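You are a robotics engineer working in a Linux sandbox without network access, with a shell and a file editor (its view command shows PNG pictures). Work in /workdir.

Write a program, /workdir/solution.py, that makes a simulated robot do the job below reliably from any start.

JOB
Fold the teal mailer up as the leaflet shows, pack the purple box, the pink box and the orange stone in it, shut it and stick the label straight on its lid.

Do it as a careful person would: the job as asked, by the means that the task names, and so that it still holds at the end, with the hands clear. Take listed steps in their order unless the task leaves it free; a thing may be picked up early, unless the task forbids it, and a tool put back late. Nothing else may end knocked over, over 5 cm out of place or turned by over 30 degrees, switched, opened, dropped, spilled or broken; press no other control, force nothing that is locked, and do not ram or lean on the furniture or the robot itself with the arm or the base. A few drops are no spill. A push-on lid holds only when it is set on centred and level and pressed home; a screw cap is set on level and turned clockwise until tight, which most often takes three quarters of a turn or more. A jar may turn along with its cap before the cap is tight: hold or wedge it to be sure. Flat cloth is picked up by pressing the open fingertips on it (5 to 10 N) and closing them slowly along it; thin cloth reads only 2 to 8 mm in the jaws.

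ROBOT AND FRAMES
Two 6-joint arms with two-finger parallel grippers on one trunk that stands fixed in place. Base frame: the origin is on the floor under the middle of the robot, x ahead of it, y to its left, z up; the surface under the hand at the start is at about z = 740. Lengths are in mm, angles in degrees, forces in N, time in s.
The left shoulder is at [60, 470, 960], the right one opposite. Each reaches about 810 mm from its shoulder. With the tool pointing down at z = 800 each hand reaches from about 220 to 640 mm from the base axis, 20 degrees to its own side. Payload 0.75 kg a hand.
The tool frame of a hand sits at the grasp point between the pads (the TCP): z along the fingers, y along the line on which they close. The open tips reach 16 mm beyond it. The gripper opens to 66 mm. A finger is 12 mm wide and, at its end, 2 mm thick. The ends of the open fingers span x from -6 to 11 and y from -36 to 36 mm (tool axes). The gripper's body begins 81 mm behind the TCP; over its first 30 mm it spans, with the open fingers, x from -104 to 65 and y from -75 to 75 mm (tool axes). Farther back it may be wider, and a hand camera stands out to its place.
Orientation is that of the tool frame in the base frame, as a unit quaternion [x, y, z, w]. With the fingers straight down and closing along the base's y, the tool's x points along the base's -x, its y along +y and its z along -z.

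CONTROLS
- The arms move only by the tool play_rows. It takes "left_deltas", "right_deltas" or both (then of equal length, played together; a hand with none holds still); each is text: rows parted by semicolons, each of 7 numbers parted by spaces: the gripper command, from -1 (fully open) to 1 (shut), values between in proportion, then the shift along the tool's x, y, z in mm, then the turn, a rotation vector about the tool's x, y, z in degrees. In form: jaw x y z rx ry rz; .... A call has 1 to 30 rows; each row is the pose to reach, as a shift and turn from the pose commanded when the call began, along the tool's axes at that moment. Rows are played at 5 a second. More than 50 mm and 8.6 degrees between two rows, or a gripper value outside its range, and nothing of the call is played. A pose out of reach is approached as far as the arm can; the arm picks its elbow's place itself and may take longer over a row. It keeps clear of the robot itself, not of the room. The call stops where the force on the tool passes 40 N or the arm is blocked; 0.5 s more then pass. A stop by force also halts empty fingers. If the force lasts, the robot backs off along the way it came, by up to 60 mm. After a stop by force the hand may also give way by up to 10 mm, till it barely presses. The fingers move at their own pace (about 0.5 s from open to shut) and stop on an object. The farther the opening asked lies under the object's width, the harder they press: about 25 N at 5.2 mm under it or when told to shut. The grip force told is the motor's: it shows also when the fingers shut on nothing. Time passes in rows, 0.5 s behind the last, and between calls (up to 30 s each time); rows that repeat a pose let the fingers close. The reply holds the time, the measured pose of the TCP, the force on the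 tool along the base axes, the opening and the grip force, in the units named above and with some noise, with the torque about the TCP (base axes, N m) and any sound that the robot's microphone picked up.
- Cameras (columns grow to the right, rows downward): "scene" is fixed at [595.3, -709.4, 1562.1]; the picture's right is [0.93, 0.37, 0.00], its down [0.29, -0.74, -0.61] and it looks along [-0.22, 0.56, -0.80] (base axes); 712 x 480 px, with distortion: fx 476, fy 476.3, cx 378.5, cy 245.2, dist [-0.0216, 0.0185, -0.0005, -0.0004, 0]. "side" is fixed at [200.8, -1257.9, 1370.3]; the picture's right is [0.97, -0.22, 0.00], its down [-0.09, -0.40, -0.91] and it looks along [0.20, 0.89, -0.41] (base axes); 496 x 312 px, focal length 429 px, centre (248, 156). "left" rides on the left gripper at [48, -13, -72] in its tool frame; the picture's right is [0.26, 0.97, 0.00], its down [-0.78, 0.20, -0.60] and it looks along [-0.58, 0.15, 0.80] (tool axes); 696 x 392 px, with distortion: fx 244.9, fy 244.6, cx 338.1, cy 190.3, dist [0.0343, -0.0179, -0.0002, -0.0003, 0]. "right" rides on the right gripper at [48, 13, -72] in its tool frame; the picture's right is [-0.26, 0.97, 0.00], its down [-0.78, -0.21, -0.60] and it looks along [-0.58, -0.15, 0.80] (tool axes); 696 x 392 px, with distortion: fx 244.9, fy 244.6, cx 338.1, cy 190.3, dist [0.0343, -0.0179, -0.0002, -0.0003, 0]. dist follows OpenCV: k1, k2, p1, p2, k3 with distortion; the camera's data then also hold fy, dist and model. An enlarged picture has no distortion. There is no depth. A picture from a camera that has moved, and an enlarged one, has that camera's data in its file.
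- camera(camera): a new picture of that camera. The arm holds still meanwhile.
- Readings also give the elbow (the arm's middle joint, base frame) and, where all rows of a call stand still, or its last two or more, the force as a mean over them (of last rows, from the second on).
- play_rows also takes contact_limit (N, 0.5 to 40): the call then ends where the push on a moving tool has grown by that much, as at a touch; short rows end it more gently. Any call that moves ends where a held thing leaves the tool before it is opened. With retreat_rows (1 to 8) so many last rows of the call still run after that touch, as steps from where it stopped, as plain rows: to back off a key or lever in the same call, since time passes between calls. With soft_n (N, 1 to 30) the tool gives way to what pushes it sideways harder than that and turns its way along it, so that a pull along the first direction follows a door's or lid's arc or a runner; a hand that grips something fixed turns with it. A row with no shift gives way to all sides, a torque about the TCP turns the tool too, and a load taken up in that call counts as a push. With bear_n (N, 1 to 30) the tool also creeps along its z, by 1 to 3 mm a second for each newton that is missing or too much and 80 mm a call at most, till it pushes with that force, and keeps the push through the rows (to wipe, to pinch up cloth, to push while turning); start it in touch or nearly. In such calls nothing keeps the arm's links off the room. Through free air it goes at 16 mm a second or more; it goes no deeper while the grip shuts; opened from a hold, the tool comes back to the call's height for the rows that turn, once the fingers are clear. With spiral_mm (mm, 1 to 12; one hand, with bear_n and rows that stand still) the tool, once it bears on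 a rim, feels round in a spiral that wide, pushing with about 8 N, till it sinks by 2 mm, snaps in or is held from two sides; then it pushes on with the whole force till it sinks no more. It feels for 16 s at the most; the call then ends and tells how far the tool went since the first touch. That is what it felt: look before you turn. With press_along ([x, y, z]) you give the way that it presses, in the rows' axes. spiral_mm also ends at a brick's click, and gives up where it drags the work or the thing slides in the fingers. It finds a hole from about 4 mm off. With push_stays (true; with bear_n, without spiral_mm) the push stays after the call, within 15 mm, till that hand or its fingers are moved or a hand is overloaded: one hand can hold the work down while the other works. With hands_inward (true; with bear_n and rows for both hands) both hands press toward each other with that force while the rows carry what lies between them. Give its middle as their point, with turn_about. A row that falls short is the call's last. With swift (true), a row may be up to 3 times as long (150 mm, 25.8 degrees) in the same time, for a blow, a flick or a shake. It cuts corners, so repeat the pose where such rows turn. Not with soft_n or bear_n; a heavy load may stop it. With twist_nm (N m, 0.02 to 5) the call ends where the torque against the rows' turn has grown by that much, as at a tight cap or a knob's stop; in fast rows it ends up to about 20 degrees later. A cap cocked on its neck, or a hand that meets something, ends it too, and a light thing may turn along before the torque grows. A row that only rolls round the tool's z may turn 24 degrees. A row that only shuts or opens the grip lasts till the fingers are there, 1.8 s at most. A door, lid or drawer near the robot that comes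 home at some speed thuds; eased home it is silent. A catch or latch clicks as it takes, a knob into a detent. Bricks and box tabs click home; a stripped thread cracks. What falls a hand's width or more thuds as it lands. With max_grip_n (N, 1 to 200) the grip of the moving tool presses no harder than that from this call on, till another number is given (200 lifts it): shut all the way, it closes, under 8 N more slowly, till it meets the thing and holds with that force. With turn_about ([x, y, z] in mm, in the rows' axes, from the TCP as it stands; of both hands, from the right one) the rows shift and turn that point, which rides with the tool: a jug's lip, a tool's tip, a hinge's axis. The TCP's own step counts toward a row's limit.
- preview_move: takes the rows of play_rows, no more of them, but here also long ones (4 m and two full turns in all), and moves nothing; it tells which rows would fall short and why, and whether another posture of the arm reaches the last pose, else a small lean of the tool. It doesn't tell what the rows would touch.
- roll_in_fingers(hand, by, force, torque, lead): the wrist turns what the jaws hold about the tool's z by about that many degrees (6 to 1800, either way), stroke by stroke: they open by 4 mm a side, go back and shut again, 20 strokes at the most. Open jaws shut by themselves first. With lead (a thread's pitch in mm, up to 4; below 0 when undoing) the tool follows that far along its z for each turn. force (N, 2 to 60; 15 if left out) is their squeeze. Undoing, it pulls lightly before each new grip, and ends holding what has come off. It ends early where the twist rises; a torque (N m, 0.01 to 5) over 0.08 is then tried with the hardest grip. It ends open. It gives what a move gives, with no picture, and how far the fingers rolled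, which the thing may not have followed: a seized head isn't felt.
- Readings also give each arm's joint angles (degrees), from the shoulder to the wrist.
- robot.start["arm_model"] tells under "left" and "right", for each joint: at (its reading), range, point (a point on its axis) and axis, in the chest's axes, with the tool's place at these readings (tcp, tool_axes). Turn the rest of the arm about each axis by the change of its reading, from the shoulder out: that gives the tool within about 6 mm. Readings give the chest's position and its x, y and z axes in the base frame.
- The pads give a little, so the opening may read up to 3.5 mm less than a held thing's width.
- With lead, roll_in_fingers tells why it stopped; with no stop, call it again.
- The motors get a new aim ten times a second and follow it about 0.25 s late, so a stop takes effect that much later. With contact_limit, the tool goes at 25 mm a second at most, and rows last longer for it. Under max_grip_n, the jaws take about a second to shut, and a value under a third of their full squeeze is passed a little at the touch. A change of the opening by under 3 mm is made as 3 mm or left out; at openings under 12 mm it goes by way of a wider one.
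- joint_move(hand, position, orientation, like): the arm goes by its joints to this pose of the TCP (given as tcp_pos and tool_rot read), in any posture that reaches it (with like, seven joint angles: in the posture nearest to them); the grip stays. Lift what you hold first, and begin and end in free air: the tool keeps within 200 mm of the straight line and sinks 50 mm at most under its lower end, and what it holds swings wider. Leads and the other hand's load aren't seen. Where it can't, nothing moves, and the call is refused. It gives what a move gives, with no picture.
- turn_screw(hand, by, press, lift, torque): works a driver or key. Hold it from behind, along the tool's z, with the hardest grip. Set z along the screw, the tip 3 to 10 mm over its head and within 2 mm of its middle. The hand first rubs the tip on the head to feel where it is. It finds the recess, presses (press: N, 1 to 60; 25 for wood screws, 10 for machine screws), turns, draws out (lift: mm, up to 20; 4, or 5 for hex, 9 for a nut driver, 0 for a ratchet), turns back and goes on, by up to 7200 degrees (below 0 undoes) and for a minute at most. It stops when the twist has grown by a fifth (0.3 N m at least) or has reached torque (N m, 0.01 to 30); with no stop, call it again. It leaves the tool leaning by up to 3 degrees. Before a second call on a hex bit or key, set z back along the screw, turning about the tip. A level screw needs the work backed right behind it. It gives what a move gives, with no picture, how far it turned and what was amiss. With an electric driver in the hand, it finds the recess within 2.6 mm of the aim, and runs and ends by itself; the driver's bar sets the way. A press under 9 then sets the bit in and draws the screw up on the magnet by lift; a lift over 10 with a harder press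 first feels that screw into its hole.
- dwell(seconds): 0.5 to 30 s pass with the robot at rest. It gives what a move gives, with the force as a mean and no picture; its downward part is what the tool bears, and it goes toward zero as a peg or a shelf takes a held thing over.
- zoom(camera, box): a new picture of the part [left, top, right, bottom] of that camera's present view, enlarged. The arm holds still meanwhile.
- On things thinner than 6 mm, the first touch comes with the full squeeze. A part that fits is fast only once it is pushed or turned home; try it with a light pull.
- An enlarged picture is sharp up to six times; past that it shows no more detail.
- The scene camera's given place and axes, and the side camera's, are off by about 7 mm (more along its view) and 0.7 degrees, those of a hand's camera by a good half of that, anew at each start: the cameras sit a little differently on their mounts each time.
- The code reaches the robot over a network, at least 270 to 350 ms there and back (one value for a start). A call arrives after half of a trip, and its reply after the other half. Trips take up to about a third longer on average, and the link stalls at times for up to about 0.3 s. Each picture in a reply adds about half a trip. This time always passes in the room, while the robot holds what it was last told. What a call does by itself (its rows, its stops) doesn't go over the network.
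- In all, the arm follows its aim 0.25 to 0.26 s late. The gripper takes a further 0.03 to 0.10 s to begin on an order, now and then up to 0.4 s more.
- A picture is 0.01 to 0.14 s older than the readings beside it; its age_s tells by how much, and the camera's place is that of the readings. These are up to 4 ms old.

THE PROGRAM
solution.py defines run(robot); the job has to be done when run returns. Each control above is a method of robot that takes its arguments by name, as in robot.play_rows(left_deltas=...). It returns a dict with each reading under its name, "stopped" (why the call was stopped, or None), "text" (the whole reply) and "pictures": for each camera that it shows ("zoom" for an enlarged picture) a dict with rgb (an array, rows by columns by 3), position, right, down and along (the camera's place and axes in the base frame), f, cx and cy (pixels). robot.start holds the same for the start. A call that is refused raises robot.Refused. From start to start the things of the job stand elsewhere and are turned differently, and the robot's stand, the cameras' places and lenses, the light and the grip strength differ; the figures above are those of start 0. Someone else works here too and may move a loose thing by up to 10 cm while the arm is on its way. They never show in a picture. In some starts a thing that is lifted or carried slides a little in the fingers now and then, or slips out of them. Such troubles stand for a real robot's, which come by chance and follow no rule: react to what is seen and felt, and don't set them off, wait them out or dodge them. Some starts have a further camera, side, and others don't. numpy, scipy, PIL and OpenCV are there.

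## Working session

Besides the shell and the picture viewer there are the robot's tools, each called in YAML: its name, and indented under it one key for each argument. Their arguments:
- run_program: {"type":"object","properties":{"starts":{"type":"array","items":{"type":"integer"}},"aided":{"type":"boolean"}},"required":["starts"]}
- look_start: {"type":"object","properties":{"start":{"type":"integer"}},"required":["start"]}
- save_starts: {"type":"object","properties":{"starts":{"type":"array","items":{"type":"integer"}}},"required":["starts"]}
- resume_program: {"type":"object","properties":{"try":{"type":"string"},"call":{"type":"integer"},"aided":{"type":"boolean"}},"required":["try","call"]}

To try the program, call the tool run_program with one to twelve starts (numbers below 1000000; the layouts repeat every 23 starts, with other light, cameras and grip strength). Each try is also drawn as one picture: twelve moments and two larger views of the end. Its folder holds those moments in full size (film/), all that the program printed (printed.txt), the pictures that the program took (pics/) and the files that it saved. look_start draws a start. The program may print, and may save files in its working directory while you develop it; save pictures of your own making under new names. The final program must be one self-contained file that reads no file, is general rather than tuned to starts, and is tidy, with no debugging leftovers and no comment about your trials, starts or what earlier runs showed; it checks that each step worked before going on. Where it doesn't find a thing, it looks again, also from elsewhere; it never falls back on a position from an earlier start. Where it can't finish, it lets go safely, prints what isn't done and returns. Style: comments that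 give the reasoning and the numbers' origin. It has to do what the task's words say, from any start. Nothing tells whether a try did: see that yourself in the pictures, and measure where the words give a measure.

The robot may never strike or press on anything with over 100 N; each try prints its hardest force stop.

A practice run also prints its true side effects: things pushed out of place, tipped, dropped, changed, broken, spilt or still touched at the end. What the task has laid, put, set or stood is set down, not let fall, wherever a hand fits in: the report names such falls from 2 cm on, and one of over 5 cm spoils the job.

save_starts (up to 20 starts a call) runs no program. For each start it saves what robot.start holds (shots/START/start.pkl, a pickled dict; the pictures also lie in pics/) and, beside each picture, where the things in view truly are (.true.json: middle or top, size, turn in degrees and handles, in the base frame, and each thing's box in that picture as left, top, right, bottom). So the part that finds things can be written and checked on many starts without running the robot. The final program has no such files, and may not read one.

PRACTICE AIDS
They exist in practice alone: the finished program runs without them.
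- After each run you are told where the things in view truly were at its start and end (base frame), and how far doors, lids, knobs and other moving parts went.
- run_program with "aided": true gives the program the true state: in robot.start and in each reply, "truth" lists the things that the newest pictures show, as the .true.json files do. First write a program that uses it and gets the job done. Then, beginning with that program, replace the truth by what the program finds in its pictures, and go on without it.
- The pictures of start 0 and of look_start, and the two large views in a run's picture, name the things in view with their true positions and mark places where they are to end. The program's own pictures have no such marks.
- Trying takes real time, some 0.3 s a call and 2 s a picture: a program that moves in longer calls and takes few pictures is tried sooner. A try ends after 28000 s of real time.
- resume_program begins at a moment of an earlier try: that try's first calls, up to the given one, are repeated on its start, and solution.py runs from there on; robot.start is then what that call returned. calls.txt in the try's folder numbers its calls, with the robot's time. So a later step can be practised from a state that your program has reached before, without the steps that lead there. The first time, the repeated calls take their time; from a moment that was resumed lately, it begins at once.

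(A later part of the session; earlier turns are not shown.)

```bash
cd /workdir; cat src/c_cal.py src/d_shape.py src/e_survey.py
```

```text
# ---------------------------------------------------------------- calibrating the arms

def finger_wire(opening):
    """Points on the outline of the last 25 mm of both fingers, as the hand camera sees them, and points just past them."""
    edges = (((12.4, 12.8, -9), (7.2, 2.2, 16), 7), ((7.2, 0, 16), (-2.5, 0, 16), 3), ((-2.5, 0, 16), (-11.1, 2.3, -9), 7))
    points, beyond = [], []
    for s in (-1, 1):
        for a, b, count in edges:
            a, b = (vec(v[0], s * (v[1] + opening / 2), v[2]) for v in (a, b))
            for f in np.linspace(0.15, 0.85, count) if count > 3 else (0.35, 0.55, 0.75):
                points.append(a + (b - a) * f)
                beyond.append(points[-1] + 0.3 * s * unit(b - a))
    return np.array(points), np.array(beyond)


def camera_seat(arm, views):
    """How far the hand camera sits from its nominal place, from the open fingers' outline in its pictures."""
    view = views[0]
    image = np.mean([v.bright for v in views], 0)       # the fingers stay, the background averages out
    points, beyond = finger_wire(66)

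    def pixels(shift):
        return view.project(points - shift, arm.lens, arm.lens_axes)

    along = view.project(beyond, arm.lens, arm.lens_axes) - pixels(0)
    out = np.c_[-along[:, 1], along[:, 0]] / np.linalg.norm(along, axis=1)[:, None]
    grid = np.stack(np.meshgrid(*[np.arange(-13.0, 14)] * 3), -1).reshape(-1, 1, 3)
    tone = np.log(image + 15)
    contrast = np.clip(sample(tone, pixels(grid) + 2 * out) - sample(tone, pixels(grid) - 2 * out), -0.5, 0.7)
    shift = grid[np.argmax(contrast.mean(1) - 2e-4 * (grid[:, 0] ** 2).sum(1)), 0]
    steps = np.arange(-4, 4.1, 0.25)
    for _ in range(3):
        line = sample(image, pixels(shift)[:, None] + out[:, None] * steps[None, :, None])
        rise = np.maximum(line[:, 8:] - line[:, :-8], 0) ** 4 + 1e-6
        target = pixels(shift) + out * ((rise * steps[4:-4]).sum(1) / rise.sum(1))[:, None]
        shift = least_squares(lambda d: np.r_[((pixels(d) - target) * out).sum(1), 0.05 * d], shift, loss="soft_l1", f_scale=0.4).x
    return shift


class Sighting:
    """A hand camera's pose relative to the mailer, with the arm's readings at that moment."""

    def __init__(self, arm, mailer, pose, information):
        self.side, self.q, self.way, self.load = arm.side, arm.q.copy(), arm.way.copy(), arm.load_signs(arm.q)
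        self.p, self.R = mailer.local(pose[0]), mailer.axes.T @ pose[1]
        into = np.kron(np.eye(2), mailer.axes)
        # What the error model leaves unexplained is about 0.7 mm and 0.15 degrees.
        covariance = np.linalg.inv(into.T @ information @ into + 1e-4 * np.eye(6)) + np.diag([0.5] * 3 + [0.02] * 3)
        self.whiten = np.linalg.cholesky(np.linalg.inv(covariance)).T


def calibrate(arms, mailer, sightings, seats):
    """Fit both arms' errors and the mailer's place to the sightings. Returns the mailer and each sighting's misfit."""
    sigma = {side: ERROR_SIGMA.copy() for side in SIDES}
    prior = {side: np.zeros(30) for side in SIDES}
    for side, seat in seats.items():
        prior[side][SEAT][:3], sigma[side][SEAT][:3] = seat, 0.4

    def misses(side, error, place):
        placed = Mailer(*place)
        out = [(error - prior[side]) / sigma[side]]
        for s in sightings:
            if s.side == side:
                p, R = arms[side].camera_pose(s.q, error, s.way, s.load)
                out.append(s.whiten @ np.r_[placed.local(p) - s.p, np.degrees(cv2.Rodrigues(placed.axes.T @ R @ s.R.T)[0].ravel())])
        return np.concatenate(out)

    x = np.r_[arms["left"].error, arms["right"].error, mailer.x, mailer.y, mailer.yaw]
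    for _ in range(4):
        normal, gradient, misfit = np.eye(63) * 1e-4, np.zeros(63), []
        for k, side in enumerate(SIDES):
            columns = np.r_[30 * k:30 * k + 30, 60:63]
            own = x[columns]
            miss = misses(side, own[:30], own[30:])
            J = np.column_stack([(misses(side, (own + d)[:30], (own + d)[30:]) - miss) / 0.01 for d in 0.01 * np.eye(33)])
            size = np.sqrt((miss[30:].reshape(-1, 6) ** 2).mean(1))
            weight = np.r_[np.ones(30), np.repeat(1 / np.maximum(size / 1.5, 1), 6)]
            normal[np.ix_(columns, columns)] += (J.T * weight) @ J
            gradient[columns] += (J.T * weight) @ miss
            misfit += list(size)
        x = x - np.linalg.solve(normal, gradient)
    arms["left"].error, arms["right"].error = x[:30], x[30:60]
    return mailer.copy(x=x[60], y=x[61], yaw=x[62]), np.array(misfit)


class Eyes(Rig):
    """The robot with its cameras."""

    def __init__(self, robot):
        super().__init__(robot)
        self.fixed = {}          # the fixed cameras' corrected poses
        self.mailer = None

    def look(self, camera, box=None):
        if box is None:
            view = View(self.call("camera", camera=camera)["pictures"][camera])
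        else:
            view = View(self.call("zoom", camera=camera, box=[int(v) for v in box])["pictures"]["zoom"])
        if camera in SIDES:
            view.p, view.R = self.arms[camera].camera_pose(self.arms[camera].q)
        elif camera in self.fixed:
            view.p, view.R = self.fixed[camera]
        return view

    def rest(self, side):
        """The hand's station beside the work, high and out of the cameras' way."""
        return vec(300, 400 * self.arms[side].sign, 1000), tool_axes(-UP, vec(0, 1, 0)), -1

    def sight(self, side, sightings):
        """Take a hand picture of the flat blank and note where it was taken from."""
        arm, view = self.arms[side], self.look(side)
        wide = sum(s.side == side for s in sightings) < 3
        tries = [self.mailer] + ([find_blank([view])[0]] if wide else [])
        fits = [(fit_mailer(m, [view], {}, (12, 4), (40, 28, 20, 14, 8, 5, 3, 3) if wide else (20, 14, 8, 5, 3, 3)), m) for m in tries]
        (_, poses, fit), placed = max(fits, key=lambda f: f[0][2]["good"])
        if fit["good"] >= 60 and fit["share"] > 0.6:
            sightings.append(Sighting(arm, placed, poses[0], fit["information"]))
        return view, fit


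# ---------------------------------------------------------------- keeping the hands clear

class Solid:
    """A convex body, given as rings of four corners each."""

    def __init__(self, rings):
        rings = np.array(rings, float)
        self.planes = np.unique(ConvexHull(rings.reshape(-1, 3)).equations.round(4), axis=0)
        edges = [(r[k], r[k - 1]) for r in rings for k in range(4)] + [(a[k], b[k]) for a, b in zip(rings, rings[1:]) for k in range(4)]
        self.points = np.unique(np.vstack([np.linspace(a, b, int(np.linalg.norm(b - a) / 22) + 2) for a, b in edges]).round(2), axis=0)

    def distance(self, points):
        return (points @ self.planes[:, :3].T + self.planes[:, 3]).max(1)


def block(middle, axes, size):
    return Solid([[middle + axes @ (vec(a, b, c) * size / 2) for a, b in ((-1, -1), (1, -1), (1, 1), (-1, 1))] for c in (-1, 1)])


class Thing:
    """A block that stands level: its middle, the heading of its first side, and its size."""

    def __init__(self, middle, yaw, size):
        self.middle, self.yaw, self.size = np.array(middle, float), yaw, np.array(size, float)
        self.axes = about_z(yaw)
        self.solid = block(self.middle, self.axes, self.size)

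    def gap(self, points):
        """How near the points come, seen from above."""
        return (np.abs((points - self.middle) @ self.axes) - self.size / 2)[:, :2].max(1).min()


def hand_part(*sections):
    """From rectangular sections: depth behind the fingertips, x from, x to, y from, y to."""
    return Solid([[(x0, y0, -d), (x1, y0, -d), (x1, y1, -d), (x0, y1, -d)] for d, x0, x1, y0, y1 in sections])


# Measured on pictures of the gripper; the origin is the point between the fingertips' ends.
FINGER = hand_part((0, -4.8, 4.9, 0, 2.2), (30, -16, 14, 0, 14), (65, -28, 28, 0, 25), (90, -28, 28, 0, 25))
PALM = (hand_part((88, -32, 28, -75, 75), (125, -32, 28, -75, 75)),       # rail
        hand_part((125, -37, 33, -35, 35), (245, -37, 33, -35, 35)),      # motor and wrist
        hand_part((86, 28, 64, -26, 26), (122, 28, 64, -26, 26)),         # the camera in use
        hand_part((100, -114, -32, -26, 26), (165, -114, -32, -26, 26)))  # the stalk opposite
PALM_POINTS = np.vstack([part.points for part in PALM])


def hand_points(station):
    """Points on the palm and on the fingers of a hand at this station."""
    tip, R, jaw = station
    finger = FINGER.points + (0, 16.5 * (1 - jaw), 0)
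    return PALM_POINTS @ R.T + tip, np.vstack([finger, finger * (1, -1, 1)]) @ R.T + tip


def hand_distance(station, points, fingers=True):
    """How near the points come to the hand, or to its palm alone."""
    tip, R, jaw = station
    local = (points - tip) @ R
    local = local[(np.abs(local - (-25, 0, -120)) < (140, 125, 175)).all(1)]
    if not len(local):
        return 50.0
    parts = [part.distance(local).min() for part in PALM]
    if fingers:
        parts.append(FINGER.distance(np.c_[local[:, 0], np.abs(local[:, 1]) - 16.5 * (1 - jaw), local[:, 2]]).min())
    return min(parts)


def plate_distance(points):
    """The plate that carries the arms ends at x = 175 and is 833 high."""
    return np.maximum(points[:, 0] - 175, points[:, 2] - 833).min()


def surface_samples(name):
    outline = PANELS[name][3]
    grid = np.stack(np.meshgrid(*[np.arange(a + 8, b, 18) for a, b in zip(outline.min(0), outline.max(0))]), -1).reshape(-1, 2)
    grid = grid[inside(outline, grid)]
    return np.vstack([RIMS[name][0][::2], np.c_[grid, np.zeros(len(grid))]])


SURFACES = {name: surface_samples(name) for name in PANELS}


def card_points(mailer, names=PANELS):
    frames = mailer.frames()
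    return np.vstack([SURFACES[name] @ frames[name][0].T + frames[name][1] for name in names])


class Surroundings:
    """What a hand has to keep clear of: the table, the robot's own plate, things, card that stands up, the other hand."""

    def __init__(self, things, mailers, touched=(), others=(), load=None):
        self.things, self.others, self.load = things, others, load
        card = np.unique(np.vstack([card_points(m, [name for name in PANELS if name not in touched or name == "floor"]) for m in mailers]).round(1), axis=0)
        self.points = np.vstack([card[card[:, 2] > TABLE + 8]] + [thing.points for thing in things])

    def clearance(self, station):
        palm, fingers = hand_points(station)
        hand = np.vstack([palm, fingers])
        gaps = [palm[:, 2].min() - TABLE - CARD, plate_distance(hand), hand_distance(station, self.points)]
        gaps += [thing.distance(hand).min() for thing in self.things]
        gaps += [min(hand_distance(other, hand), hand_distance(station, np.vstack(hand_points(other)))) - 4 for other in self.others]
        if self.load:
            tip, R = station[:2]
            gaps += [self.load.distance((self.points - tip) @ R).min(), plate_distance(self.load.points @ R.T + tip)]
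            gaps += [thing.distance(self.load.points @ R.T + tip).min() for thing in self.things]
        return min(gaps)


def other_side(side):
    return SIDES[side == "left"]


def some(stations, count=5):
    return [stations[k] for k in np.unique(np.linspace(0, len(stations) - 1, count).round().astype(int))]


class Hands(Eyes):
    """The robot, choosing among ways to hold its hands and finding paths between them."""

    things = {}          # what stands on the table, by name
    load = None          # what a hand is carrying, about its fingertips

    def station(self, side):
        return self.arms[side].aim() + (self.arms[side].jaw,)

    def go(self, side, stations, **options):
        return self.move(**{side: stations}, **options)

    def around(self, side, touched=(), mailers=None, others=None):
        others = [self.station(other_side(side))] if others is None else others
        things = [thing.solid for name, thing in self.things.items() if name not in touched]
        return Surroundings(things, mailers or [self.mailer], touched, others, self.load)

    def rank(self, side, options, around, count=1, wanted=20):
        """The cheapest of (cost, stations) pairs, once tight reach and clearance are charged for."""
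        arm, reached, found = self.arms[side], [], []
        for cost, stations in options:
            q, room = arm.postures(stations)
            # Between stations that are near each other the hand goes straight, so no joint may swing round.
            near = np.linalg.norm(np.diff([s[0] for s in stations], axis=0), axis=1) < 90
            if room.min() > 0 and np.abs(np.diff(q, axis=0))[near].max(initial=0) < 100:
                reached.append((cost + max(0, 30 - room.min()) ** 2 / 30 + np.abs(q[:, 5]).max() / 60, len(reached), stations, q))
        for cost, _, stations, q in sorted(reached):
            if len(found) >= count and cost >= found[count - 1][0]:
                break
            gap = wanted
            for station, angles in zip(some(stations), some(q)):
                if gap > 3:
                    # The robot shuns its plate by its own readings, which are a little off.
                    tcp, R = arm.chain(angles)[:2]
                    gap = min(gap, around.clearance(station), plate_distance(np.vstack(hand_points((tcp + R @ TIP, R, station[2])))) - 3)
            if gap > 3:
                found = sorted(found + [(cost + (wanted - gap) ** 2 / 6, stations)], key=lambda f: f[0])
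        return found[:count]

    def best(self, side, options, around, wanted=20):
        return (self.rank(side, options, around, 1, wanted) or [(np.inf, None)])[0]

    def choose(self, side, options, around, purpose):
        stations = self.best(side, options, around)[1]
        if stations is None:
            raise GiveUp(f"the {side} hand has no room to {purpose}")
        return stations

    def pair(self, side, options, touched, helps, held, mailers):
        """The cheapest way for one hand to work while the other stays at the last station of a way to help."""
        found = (np.inf, None, None)
        for cost, work in self.rank(side, options, self.around(side, touched, mailers[:1], []), 20):
            if cost < found[0]:
                more, help_ = self.best(other_side(side), helps, self.around(other_side(side), held, mailers, some(work)))
                found = min(found, (cost + more, work, help_), key=lambda f: f[0])
        return found

    def travel(self, side, goal, settle=0):
        """Go from one free place to another by the joints, over whatever stands between."""
        arm, around, start = self.arms[side], self.around(side), self.station(side)
        enough = min(25, around.clearance(start) - 2, around.clearance(goal) - 2)
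        paths = []
        for height in (0, 40, 80, 130, 190, 250):
            ends = []
            for tip, R, jaw in (start, goal):
                raised = [(tip + UP * height + unit((arm.points[1] - tip) * (1, 1, 0)) * back, R, jaw) for back in range(0, height + 1, 20)]
                room = arm.postures(raised)[1]
                ends.append(raised[np.argmax(np.minimum(room, 3))])
            q = arm.postures([start] + ends + [goal])[0]
            rows = []
            for a, b, jaw in zip(q, q[1:], (start[2], goal[2], goal[2])):
                count = int(np.ceil(np.abs((b - a) / (3, 3, 4, 7, 6, 7)).max() + 1e-6))
                rows += [(a + (b - a) * f, jaw) for f in np.arange(1, count + 1) / count]
            poses = [arm.true_pose(q, way=np.zeros(6)) + (jaw,) for q, jaw in rows[::2]]
            paths.append((min(around.clearance((tcp + R @ TIP, R, jaw)) for tcp, R, jaw in poses), rows))
            if paths[-1][0] >= enough:
                break
        rows = max(paths, key=lambda path: path[0])[1]
        rows[-1] = (arm.posture(*goal[:2], rows[-1][0])[0], goal[2])
        done = self.play({side: rows})
        if done and settle and self.lag(side) > 1.2:
            done = self.play({side: rows[-1:]}, from_reading=True)
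        return done

    def make_room(self, side, *stations):
        """Send the other hand aside where it is near these stations."""
        other = self.station(other_side(side))
        if min(np.linalg.norm(other[0] - s[0]) for s in stations) < 330:
            self.park(other_side(side))

    def park(self, side):
        self.travel(side, self.rest(side))


# ---------------------------------------------------------------- getting to know the scene

class Surveyor(Hands):
    def calibrate_arm(self, side, sightings, seats):
        """Look at the flat blank from postures like those of the work, and fit the arm's errors to what is seen."""
        arm, views = self.arms[side], []
        middle = self.mailer.at(0, 20, 0)
        out = unit((middle - arm.points[0]) * (1, 1, 0))
        across = cross(UP, out) * arm.sign
        # How far short of the blank's middle and how high the fingertips are, their lean out and across, and their roll.
        for short, height, lean, slant, roll in ((90, 230, 5, 0, 0), (60, 150, 15, -20, 40), (60, 110, 35, -25, 0), (20, 110, 35, 25, 10),
                                                 (50, 120, 10, 30, -50), (40, 100, 25, 0, -100), (100, 90, 0, 0, 50)):
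            R = tool_axes(out * np.tan(np.radians(lean)) + across * np.tan(np.radians(slant)) - UP, cross(UP, out)) @ about_z(arm.sign * roll)
            options = [(abs(more), [(middle - out * (short + more) + UP * height, R, -1)]) for more in range(-60, 200, 20)]
            stations = self.best(side, options, self.around(side))[1]
            if stations:
                self.travel(side, stations[0])
                views.append(self.sight(side, sightings)[0])
                if len(views) >= 3:
                    seats[side] = camera_seat(arm, views)
                self.mailer, misfit = calibrate(self.arms, self.mailer, sightings, seats)
        log(side, misfit, arm.error.round(1).tolist())

    def peer_ways(self, side, target, distance):
        """Ways to look down on a spot, which then shows in the half of the picture that the fingers leave free."""
        arm = self.arms[side]
        out = unit((target - arm.points[0]) * (1, 1, 0))
        for lean, roll in itertools.product((0, 15, 30, 45), range(0, 360, 30)):
            R = tool_axes(out * sind(lean) - UP * cosd(lean), cross(UP, out)) @ about_z(roll)
            sight = R @ arm.lens_axes @ vec(0, -sind(12), cosd(12))
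            yield 60 * (1 + sight[2]), [(target - distance * sight + R @ (TIP - arm.lens), R, -1)]

    def peer(self, side, target, distance):
        station, = self.choose(side, self.peer_ways(side, target, distance), self.around(side), "look")
        self.travel(side, station)
        return self.look(side)
```

```bash
cd /workdir; cat src/f_fold.py
```

```text
# ---------------------------------------------------------------- folding

SHUT, OPEN = 1.0, -1.0
TAGS = {"L": -1, "R": 1}
TAG_OF = {"left": "L", "right": "R"}


def branch(name):
    """A panel with all that hang on it."""
    return [name] + [n for child, (parent, *_) in PANELS.items() if parent == name for n in branch(child)]


def rest_after(peak):
    """The angle that a crease springs back to, as measured on the ears and walls."""
    return 0.56 * (peak - 6.5)


def swung(mailer, name, angle):
    """The mailer at some moments while this crease folds to the angle."""
    return [mailer.folded({name: a}) for a in np.linspace(mailer.angles[name], angle, 8)]


def leaning(out, lean, slant=0.0, roll=0.0):
    """Tool axes: the fingers down and closing along out, the wrist leaning towards out, then slanted round it."""
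    return turned(out * slant) @ tool_axes(-UP * cosd(lean) - out * sind(lean), out) @ about_z(roll)


def low_corner(R, width=2.2):
    """How far a fingertip's lowest corner lies under its middle."""
    return 5 * abs(R[2, 0]) + width * abs(R[2, 1])


def backed(station, distance, jaw=None):
    """The station drawn back along the fingers."""
    return station[0] - distance * station[1][:, 2], station[1], station[2] if jaw is None else jaw


def raised(station, height):
    return (station[0] + UP * height,) + tuple(station[1:])


def carried(station, name, before, after):
    """The station of a hand that holds this panel, once the mailer has moved or folded."""
    (R, t), (Q, u) = before.frames()[name], after.frames()[name]
    return u + Q @ R.T @ (station[0] - t), Q @ R.T @ station[1], SHUT


class Edge:
    """A free edge of the flat blank: the panel that folds, a point of its crease, the way out, and how far the edge is."""

    def __init__(self, mailer, name, along):
        _, crease, out, _ = PANELS[name]
        self.name, self.aside = name, abs(along) * (name == "front")
        self.length = {"front": 57.4, "outer": 121.9}.get(name.split(" ")[0], 49.5)
        self.width = 182 if name == "front" else 54
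        self.start = max(mailer.angles[name], np.degrees(13 / self.length))      # where a finger fits under it
        self.crease, self.out = mailer.at(*(crease + along * np.abs(cross(out, UP)))), mailer.axes @ out

    def way(self, angle):
        return self.out * cosd(angle) + UP * sind(angle)

    def at(self, radius, angle, off=0.0):
        """A point off the panel's outer face."""
        return self.crease + UP * CARD / 2 + radius * self.way(angle) + (CARD / 2 + off) * self.way(angle - 90)


def edges(mailer, name):
    """Places to work on a panel's edge: the middle of an ear's straight end, both sides of the front wall's notch."""
    return [Edge(mailer, name, along) for along in ((-65, -38, 38, 65) if name == "front" else (75,) if "ear" in name else (-25, 0, 25))]


class Folder(Surveyor):
    # ------------------------------------------------------------ raking up a flat edge

    def rake_ways(self, mailer, name):
        for edge in edges(mailer, name):
            for slant in (0, -10, 10, -20, 20, -30, 30):
                for roll in (0, 180):
                    for tilt in (38, 31):
                        yield edge.aside / 30 + abs(slant) * 0.8 + (38 - tilt), self.rake_stations(edge, slant, roll, tilt)

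    @staticmethod
    def rake_stations(edge, slant, roll, tilt):
        def grip(opening, rise):
            """The outer tip on the table just beyond the edge, and the inner one this far above the card."""
            R = leaning(edge.out, np.degrees(np.arcsin((CARD + rise) / opening)), slant, roll)
            outer = edge.at(edge.length + 4.5, 0) + UP * low_corner(R)
            return outer - R[:, 1] * np.sign(R[:, 1] @ edge.out) * opening / 2, R, jaw_for(opening)

        start, axis = grip(66, 0.3), cross(edge.out, UP)
        closing = [grip(66 - 3.2 * k, rise) for k, rise in enumerate((-0.5, -0.9, -1.2, -1.5, -1.7, -1.9), 1)]
        tip, R, jaw = closing[3]
        return [raised(start, 45), start] + closing + [(edge.crease + turned(axis * tilt) @ (tip - edge.crease), turned(axis * tilt) @ R, jaw)]

    def rake(self, side, name):
        """Pinch a flat panel between a fingertip at its edge and one pressing near its crease, and tip it up."""
        arm = self.arms[side]
        above, start, *closing, end = self.choose(side, self.rake_ways(self.mailer, name), self.around(side), "lift an edge")
        edge, swing = edges(self.mailer, name)[0], turn_of(end[1] @ closing[3][1].T)
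        push = -12 * UP - 2.5 * edge.out
        self.travel(side, above)
        self.go(side, [raised(start, 7), start, arm.pushing(start, -3 * UP)], step=5, free=False)
        self.note(side, "down")
        # The hand levels out as the jaws close, until the inner tip drags the edge against the outer one.
        for station in closing:
            self.go(side, [arm.pushing(station, push)] * 2, free=False, max_grip_n=10)
            if arm.opening > 33 * (1 - station[2]) + 0.8 and self.reply[side + "_gripper_force"] > 7:
                break
        self.note(side, "in")
        hinge = edge.crease + edge.out * (4.5 + min(edge.length - arm.opening, 0)) + UP * CARD
        turns = [turned(unit(swing) * a) for a in np.r_[2, np.linspace(7, np.linalg.norm(swing), 6)]]
        path = [(hinge + Q @ (station[0] - hinge), Q @ station[1], jaw_for(arm.opening - 9)) for Q in turns]
        self.go(side, [arm.pushing(s, -11 * UP) for s in path], turn=8, free=False, max_grip_n=6)
        self.note(side, "up", True)
        # The inner tip comes out of the crease upright, while the outer one swings clear of the edge.
        leave = [arm.pushing(s[:2] + (OPEN,), -2 * UP) for s in path[:2:-1]]
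        self.go(side, leave + [raised(backed(path[3], 0, OPEN), h) for h in (6, 50)], turn=8, free=False, max_grip_n=200)
        self.mailer = self.mailer.folded({name: 0.56 * (np.linalg.norm(swing) - 11)})

    # ------------------------------------------------------------ holding the blank

    def press_ways(self, side, mailer):
        home = unit((self.arms[side].points[1] - mailer.at(0, 0, 0)) * (1, 1, 0))
        leans = [(home, 10)] + [(about_z(heading) @ home, lean) for heading in (0, -35, 35) for lean in (25, 40)]
        for x in (-65, -35, 0, 35, 65):
            for y in (-20, 31):
                for out, lean in leans:
                    for roll in (0, 90, -90):
                        station = (mailer.at(x, y, CARD + 1), leaning(out, lean, 0, roll), SHUT)
                        yield abs(lean - 25) / 5 + abs(x) / 7, [raised(station, 70), station]

    def press(self, side, stations):
        above, station = stations
        self.travel(side, above)
        self.go(side, [raised(station, 8)])
        self.go(side, [station, self.arms[side].pushing(station, -15 * UP)], step=4, free=False)
        self.note(side, "press")

    def lift_off(self, side):
        tip, R = self.arms[side].tip()
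        self.go(side, [(tip, R), (tip + UP * 80, R)], free=False)

    def pinch_ways(self, side, mailer, name):
        """Ways to take an upright panel from above, 18 mm under its top edge, with the pads in its plane."""
        Q = mailer.frames()[name][0]
        normal, down = Q[:, 2], -Q @ PANELS[name][2]
        spots = [(x, -92) for x in (-60, -28, 28, 60)] if name == "front" else [(TAGS[name[-1]] * 122, 84)]
        for spot in spots:
            for slant in (0, -15, 15, -30, 30):
                for roll in (0, 180):
                    station = (mailer.on(name, *spot), turned(normal * slant) @ tool_axes(down, normal) @ about_z(roll), jaw_for(40))
                    yield abs(slant) / 8, [backed(station, 55), station]

    def pinch(self, side, name, work=()):
        around = self.around(side, branch(name), others=some(work, 8) or None)
        return self.take_hold(side, *self.choose(side, self.pinch_ways(side, self.mailer, name), around, "take hold of the blank"))

    def take_hold(self, side, above, station):
        arm = self.arms[side]
        self.travel(side, above)
        self.go(side, [station], step=15, settle=1)
        self.go(side, [station[:2] + (SHUT,)] * 4, max_grip_n=200)
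        self.note(side, "pinch")
        return 1.0 < arm.opening < 6

    def bear_down(self, side, force):
        """The arms give 4 mm for each newton sideways, so a hand holds the blank by pressing it on the table."""
        arm = self.arms[side]
        self.go(side, [arm.pushing(arm.tip() + (arm.jaw,), -force * UP)], step=5, free=False)

    def let_go(self, side, distance=55):
        station = self.arms[side].tip() + (SHUT,)
        self.go(side, [station] + [backed(station, 0, jaw_for(40))] * 2 + [backed(station, distance, jaw_for(40))], step=20)

    def hoisted(self, side, point):
        """The station of a hand on the front wall that tips the blank about the flap's end, so that this point rises 20 mm."""
        tip, R = self.arms[side].tip()
        hinge, Q = self.mailer.at(0, 264, 0), turned(self.mailer.axes[:, 0] * np.degrees(20 / (self.mailer.local(point)[1] - 264)))
        return hinge + Q @ (tip - hinge), Q @ R, SHUT

    # ------------------------------------------------------------ folding a panel that lies on the table

    def sweep_ways(self, mailer, name, peak):
        for edge in edges(mailer, name):
            for lean in (30, 20):
                for slant in (0, -15, 15, -30, 30):
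                    for roll in (0, 180):
                        R = leaning(edge.out, lean, slant, roll)
                        yield (30 - lean) / 2 + abs(slant) / 5 + edge.aside / 8, self.sweep_stations(edge, edge.start, peak, R, 50 if lean == 30 else 66)

    @staticmethod
    def sweep_stations(edge, start, peak, R, opening):
        outward = R[:, 1] * np.sign(R[:, 1] @ edge.out)
        finger = np.degrees(np.arctan2(-R[2, 2], -R[:, 2] @ edge.out))
        lowest = TABLE + 2 + 5 * abs(R[2, 0]) + 2.2 * abs(R[2, 1])

        def station(angle):
            """The edge lies on the outer finger's pad, until the panel stands steeper than the finger and its tip takes over."""
            if angle >= finger:
                tip = edge.at(edge.length - 14, angle)
            else:
                tip = edge.at(edge.length, angle)
                tip = tip + R[:, 2] * min((tip[2] - lowest) / -R[2, 2], np.interp(angle - start, [15, 45], [11, 14]))
            return tip - outward * opening / 2, R, jaw_for(opening)

        arc = [station(a) for a in np.linspace(start, peak, int((peak - start) * edge.length / 500) + 2)]
        outside = (arc[0][0] + 10 * edge.out,) + arc[0][1:]
        return [raised(outside, 50), outside] + arc

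    def sweep(self, side, name, peak, stations, holder=None):
        """Set a finger against a panel's edge and push it over to this angle.

        A holder on the front wall first lifts the blank, so that the finger gets under an edge that lies flat."""
        arm, edge = self.arms[side], edges(self.mailer, name)[0]
        above, outside, *arc = stations
        angles = np.linspace(edge.start, peak, len(arc))
        if holder:
            down = self.arms[holder].tip() + (SHUT,)
            self.go(holder, [self.hoisted(holder, outside[0])], step=12, free=False)
        self.go(side, [raised(outside, 6), outside], step=15)
        arc = [arm.pushing(s, -edge.out * np.interp(a, [15, 40], [edge.width / 60, 0])) for s, a in zip(arc, angles)]
        self.go(side, arc[:1], step=4, free=False)
        self.note(side, "under", True)
        if holder:
            self.go(holder, [down], step=8, free=False)
            self.bear_down(holder, 10)
            self.note(side, "down", True)
        self.go(side, arc[1:], step=12, free=False)
        self.note(side, "peak", True)
        rest = rest_after(peak)
        back = [s for s, a in zip(arc, angles) if a > rest - 600 / edge.length][::-1]
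        clear = (back[-1][0] + 22 * edge.way(rest),) + back[-1][1:]
        self.go(side, back[1:] + [clear, raised(clear, 40)], step=15)
        self.mailer = self.mailer.folded({name: rest})

    # ------------------------------------------------------------ folding an ear of the upright front wall

    def ear_ways(self, mailer, name, peak):
        upright = mailer
        for turn in range(0, 360, 45):
            R = leaning(about_z(turn) @ mailer.axes[:, 0], 0)
            # Where it meets the ear's top edge, the pair of shut fingers is about 22 mm thick.
            arc = [(upright.folded({name: a}).on(name, TAGS[name[-1]] * 131, -82, -12), R, SHUT) for a in np.linspace(-25, peak, 14)]
            yield 0, [raised(arc[0], 50)] + arc

    def turn_ear(self, side, name, peak, stations, holder):
        above, *arc = stations
        self.bear_down(holder, 10)
        self.go(side, arc[:1], step=15)
        self.go(side, arc[1:], step=10, free=False)
        self.note(side, "peak", True)
        rest = rest_after(peak)
        back = arc[:int(len(arc) * (rest + 5) / (peak + 25)) - 1:-1]
        self.go(side, back + [raised(back[-1], 50)], step=15)
        self.mailer = self.mailer.folded({name: rest})

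    def fold(self, name, peak):
        """One hand holds the blank while the other bends a crease to this angle."""
        ways, bend = (self.ear_ways, self.turn_ear) if "front ear" in name else (self.sweep_ways, self.sweep)
        by_wall = name != "front" and self.mailer.angles["front"] > 60
        plans = {}
        for side in SIDES:
            helps = self.pinch_ways(other_side(side), self.mailer, "front") if by_wall else self.press_ways(other_side(side), self.mailer)
            plans[side] = self.pair(side, ways(self.mailer, name, peak), branch(name), list(helps),
                                    ("front",) * by_wall, swung(self.mailer, name, peak))
        side = min(plans, key=lambda side: plans[side][0])
        cost, work, hold = plans[side]
        if work is None:
            raise GiveUp(f"the hands have no room to fold the {name}")
        self.report(side, cost, work, hold)
        self.make_room(side, work[0])
        self.travel(side, work[0])
        if by_wall:
            self.take_hold(other_side(side), *hold)
            # Left to itself the wall sinks back a little each time that it is held.
            upright = self.mailer.folded({"front": 80})
            self.go(other_side(side), [carried(hold[1], "front", self.mailer, upright)], free=False)
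        else:
            self.press(other_side(side), hold)
        bend(side, name, peak, work, other_side(side) if by_wall else None)
        (self.let_go if by_wall else self.lift_off)(other_side(side))

    # ------------------------------------------------------------ raising the back wall, rolling the sides

    def raise_ways(self, mailer, tag):
        """Ways to pinch a back ear and swing the back wall up by it, as far as the hand can lean."""
        name, start = "back ear " + tag, mailer.angles["back"]
        normal = mailer.frames()[name][0][:, 2]
        lid = card_points(mailer, branch("lid"))
        for spot in ((111, 95), (120, 86)):
            for lean in range(-20, 31, 7):
                for roll in (0, 180):
                    R = tool_axes(np.cross(normal, np.cross(normal, turned(mailer.axes[:, 0] * lean) @ UP)), normal) @ about_z(roll)
                    grip = (mailer.on(name, TAGS[tag] * spot[0], spot[1]), R, jaw_for(36))
                    if hand_distance(grip, lid) < 8:
                        continue
                    for end in {min(89, start + gain) for gain in range(30, 71, 6)}:
                        arc = [carried(grip, name, mailer, mailer.folded({"back": start + f * (end - start), name: mailer.angles[name] * (1 - f) + 88 * f}))
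                               for f in np.linspace(0, 1, 9)[1:]]
                        yield 2 * max(0, 48 - end) if start < 20 else 2 * (89 - end) + 40 * (end < 89), [backed(grip, 55), grip] + arc

    def raise_back(self):
        """Hand over hand, as no hand can lean through a right angle. Returns the hand that ends up holding the wall."""
        def plan(side):
            return self.best(side, self.raise_ways(self.mailer, TAG_OF[side]), self.around(side, branch("back")))

        holder = None
        for _ in range(4):
            side = other_side(holder) if holder else min(SIDES, key=lambda side: plan(side)[0])
            above, grip, *arc = self.choose(side, self.raise_ways(self.mailer, TAG_OF[side]), self.around(side, branch("back")), "raise the back wall")
            self.take_hold(side, above, grip)
            if holder:
                self.let_go(holder)
                self.park(holder)
            holder = side
            self.go(side, [self.arms[side].pushing(s, -2 * UP) for s in arc], turn=5, free=False)
            self.note(side, "up", True)
            gain = turn_of(arc[-1][1] @ grip[1].T) @ self.mailer.axes[:, 0]
            self.mailer = self.mailer.folded({"back": self.mailer.angles["back"] + gain})
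            if self.mailer.angles["back"] > 86:
                self.bear_down(side, 8)
                return side
        raise GiveUp("the back wall does not come upright")

    def roll_ways(self, mailer, tag, swing):
        for slant in (16, 10, 24):
            for lean in (12, 4, 20):
                for roll in (0, 180):
                    yield abs(slant - 16) / 4 + abs(lean - 12) / 4, self.roll_stations(mailer, tag, slant, lean, roll, swing)

    @staticmethod
    def roll_stations(mailer, tag, slant, lean, roll, swing):
        """The inner fingertip pushes the side up, over and down inside; the outer one comes down behind the wall.

        With a swing, the outer finger starts that far round towards the front wall. It pushes that wall upright
        just when the side's top closes over the ear, which then keeps it so."""
        s = TAGS[tag]
        out, rear = s * mailer.axes[:, 0], mailer.axes[:, 1]
        along = -25 if swing else 0

        def inner_tip(total, lean, swing, depth=0):
            """Tool axes, the way from the inner to the outer finger, and the inner pad's end with the panel folded by total."""
            R = leaning(out, lean, s * slant) @ about_z(s * swing)
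            top = min(0.72 * total, 88)
            normal = out * cosd(total) + UP * sind(total)
            x, z = HALF_X - 7 * sind(top) - 43 * sind(total), 59.5 + 7 * cosd(top) + 43 * cosd(total)
            reach = (4.85 + 0.35 * depth) * abs(R[:, 0] @ normal) + (2.2 + 0.39 * depth) * max(0, R[:, 1] @ normal)
            return mailer.at(s * x, along, z) + normal * (CARD / 2 + reach), R

        def station(pad, R, opening):
            return pad + R[:, 1] * opening / 2, R @ about_z(roll), jaw_for(opening)

        def to_front(pad, R):
            return station(pad, R, (mailer.local(pad)[1] + 53 + 4.85 * abs(R[:, 0] @ rear)) / -(R[:, 1] @ rear))

        def to_side(pad, R, spare):
            return station(pad, R, min(66, (95 + spare - s * mailer.local(pad)[0]) / (R[:, 1] @ out)))

        # At first the side's edge rides on the finger's back, 14 mm from its end.
        pad, R = inner_tip(0, lean, swing, 14)
        pad = pad - out * 14 * sind(lean)
        stations = [station(pad + 122 * (out * cosd(a) + UP * (sind(a) - 1)), R, 20) for a in np.linspace(mailer.angles["outer " + tag] - 6, 90, 6)]
        stations += [station(*inner_tip(total, lean, swing), opening) for total, opening in ((20, 45), (40, 66), (60, 66), (80, 66), (100, 66))]
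        if swing:
            stations += [to_front(*inner_tip(total, lean, swing)) for total in (100, 115)]
            stations += [station(*inner_tip(115, lean, swing * f), 66) for f in (1, 0.67, 0.33)]
        for total, spare in ((115, 8), (127, 1), (140, 0), (152, 0), (162, 0)):
            stations.append(to_side(*inner_tip(total, np.interp(total, [115, 162], [lean, 4]), 0), spare))
        # Rocking the shut jaws lifts the tabs over the floor, then draws them into their slots.
        stations += [(mailer.at(s * 90, along, 18), leaning(out, lean, s * slant, roll), SHUT) for lean in (4, 8, -4)]
        return [raised(stations[0], 50)] + stations

    def roll(self, side, tag, swing):
        arm = self.arms[side]
        touched = branch("outer " + tag) + ["front ear " + tag, "back ear " + tag, "front"]
        above, *path = self.choose(side, self.roll_ways(self.mailer, tag, swing), self.around(side, touched), "roll a side wall")
        self.travel(side, above)
        self.go(side, path[:1], step=15)
        self.go(side, path[1:-3], step=7, free=False)
        self.note(side, "rolled", True)
        for station in path[-3:]:
            self.go(side, [arm.pushing(station, -8 * UP)] * 4, turn=3, free=False, max_grip_n=200)
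            self.note(side, "squeeze", True)
        closed = 6 < arm.opening < 11
        self.let_go(side)
        self.mailer = self.mailer.folded({"front": 88, **{f"{name} {tag}": 90 for name in ("front ear", "back ear", "outer", "top", "inner")}})
        return closed

    def seat_ways(self, mailer, tag):
        s = TAGS[tag]
        for turn in (90, 60, 120):
            for slant in (8, 16):
                for roll in (0, 180):
                    station = (mailer.at(s * 87.5, -20, 62), leaning(s * mailer.axes[:, 0], 0, s * slant, s * turn + roll), SHUT)
                    yield abs(turn - 90) / 10 + slant / 8, [raised(station, 40), station]

    def seat(self, side, tag):
        """Press the tabs home through the top of the wall."""
        above, station = self.choose(side, self.seat_ways(self.mailer, tag), self.around(side, branch("outer " + tag) + ["front ear " + tag, "back ear " + tag]), "press the tabs home")
        self.travel(side, above)
        self.go(side, [raised(station, 8)], settle=1)
        for force in (10, 20, 30):
            self.go(side, [station, self.arms[side].pushing(station, -force * UP)][force>10:], step=5, free=False)
            self.note(side, "seat", True)
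        self.go(side, [station, above], step=10, free=False)

    def wall_ways(self, mailer, tag):
        """Ways to take a finished side wall from above."""
        s = TAGS[tag]
        for along in (-10, -25):
            for slant in (16, 8, 24):
                for roll in (0, 180):
                    station = (mailer.at(s * 90, along, 36), leaning(s * mailer.axes[:, 0], 0, s * slant, roll), jaw_for(40))
                    yield abs(slant - 16) / 4 + abs(along) / 10, [backed(station, 55), station]

    def hold_wall(self, side, tag):
        touched = branch("outer " + tag) + ["front ear " + tag, "back ear " + tag]
        self.take_hold(side, *self.choose(side, self.wall_ways(self.mailer, tag), self.around(side, touched), "hold a side wall"))
        self.bear_down(side, 10)
```

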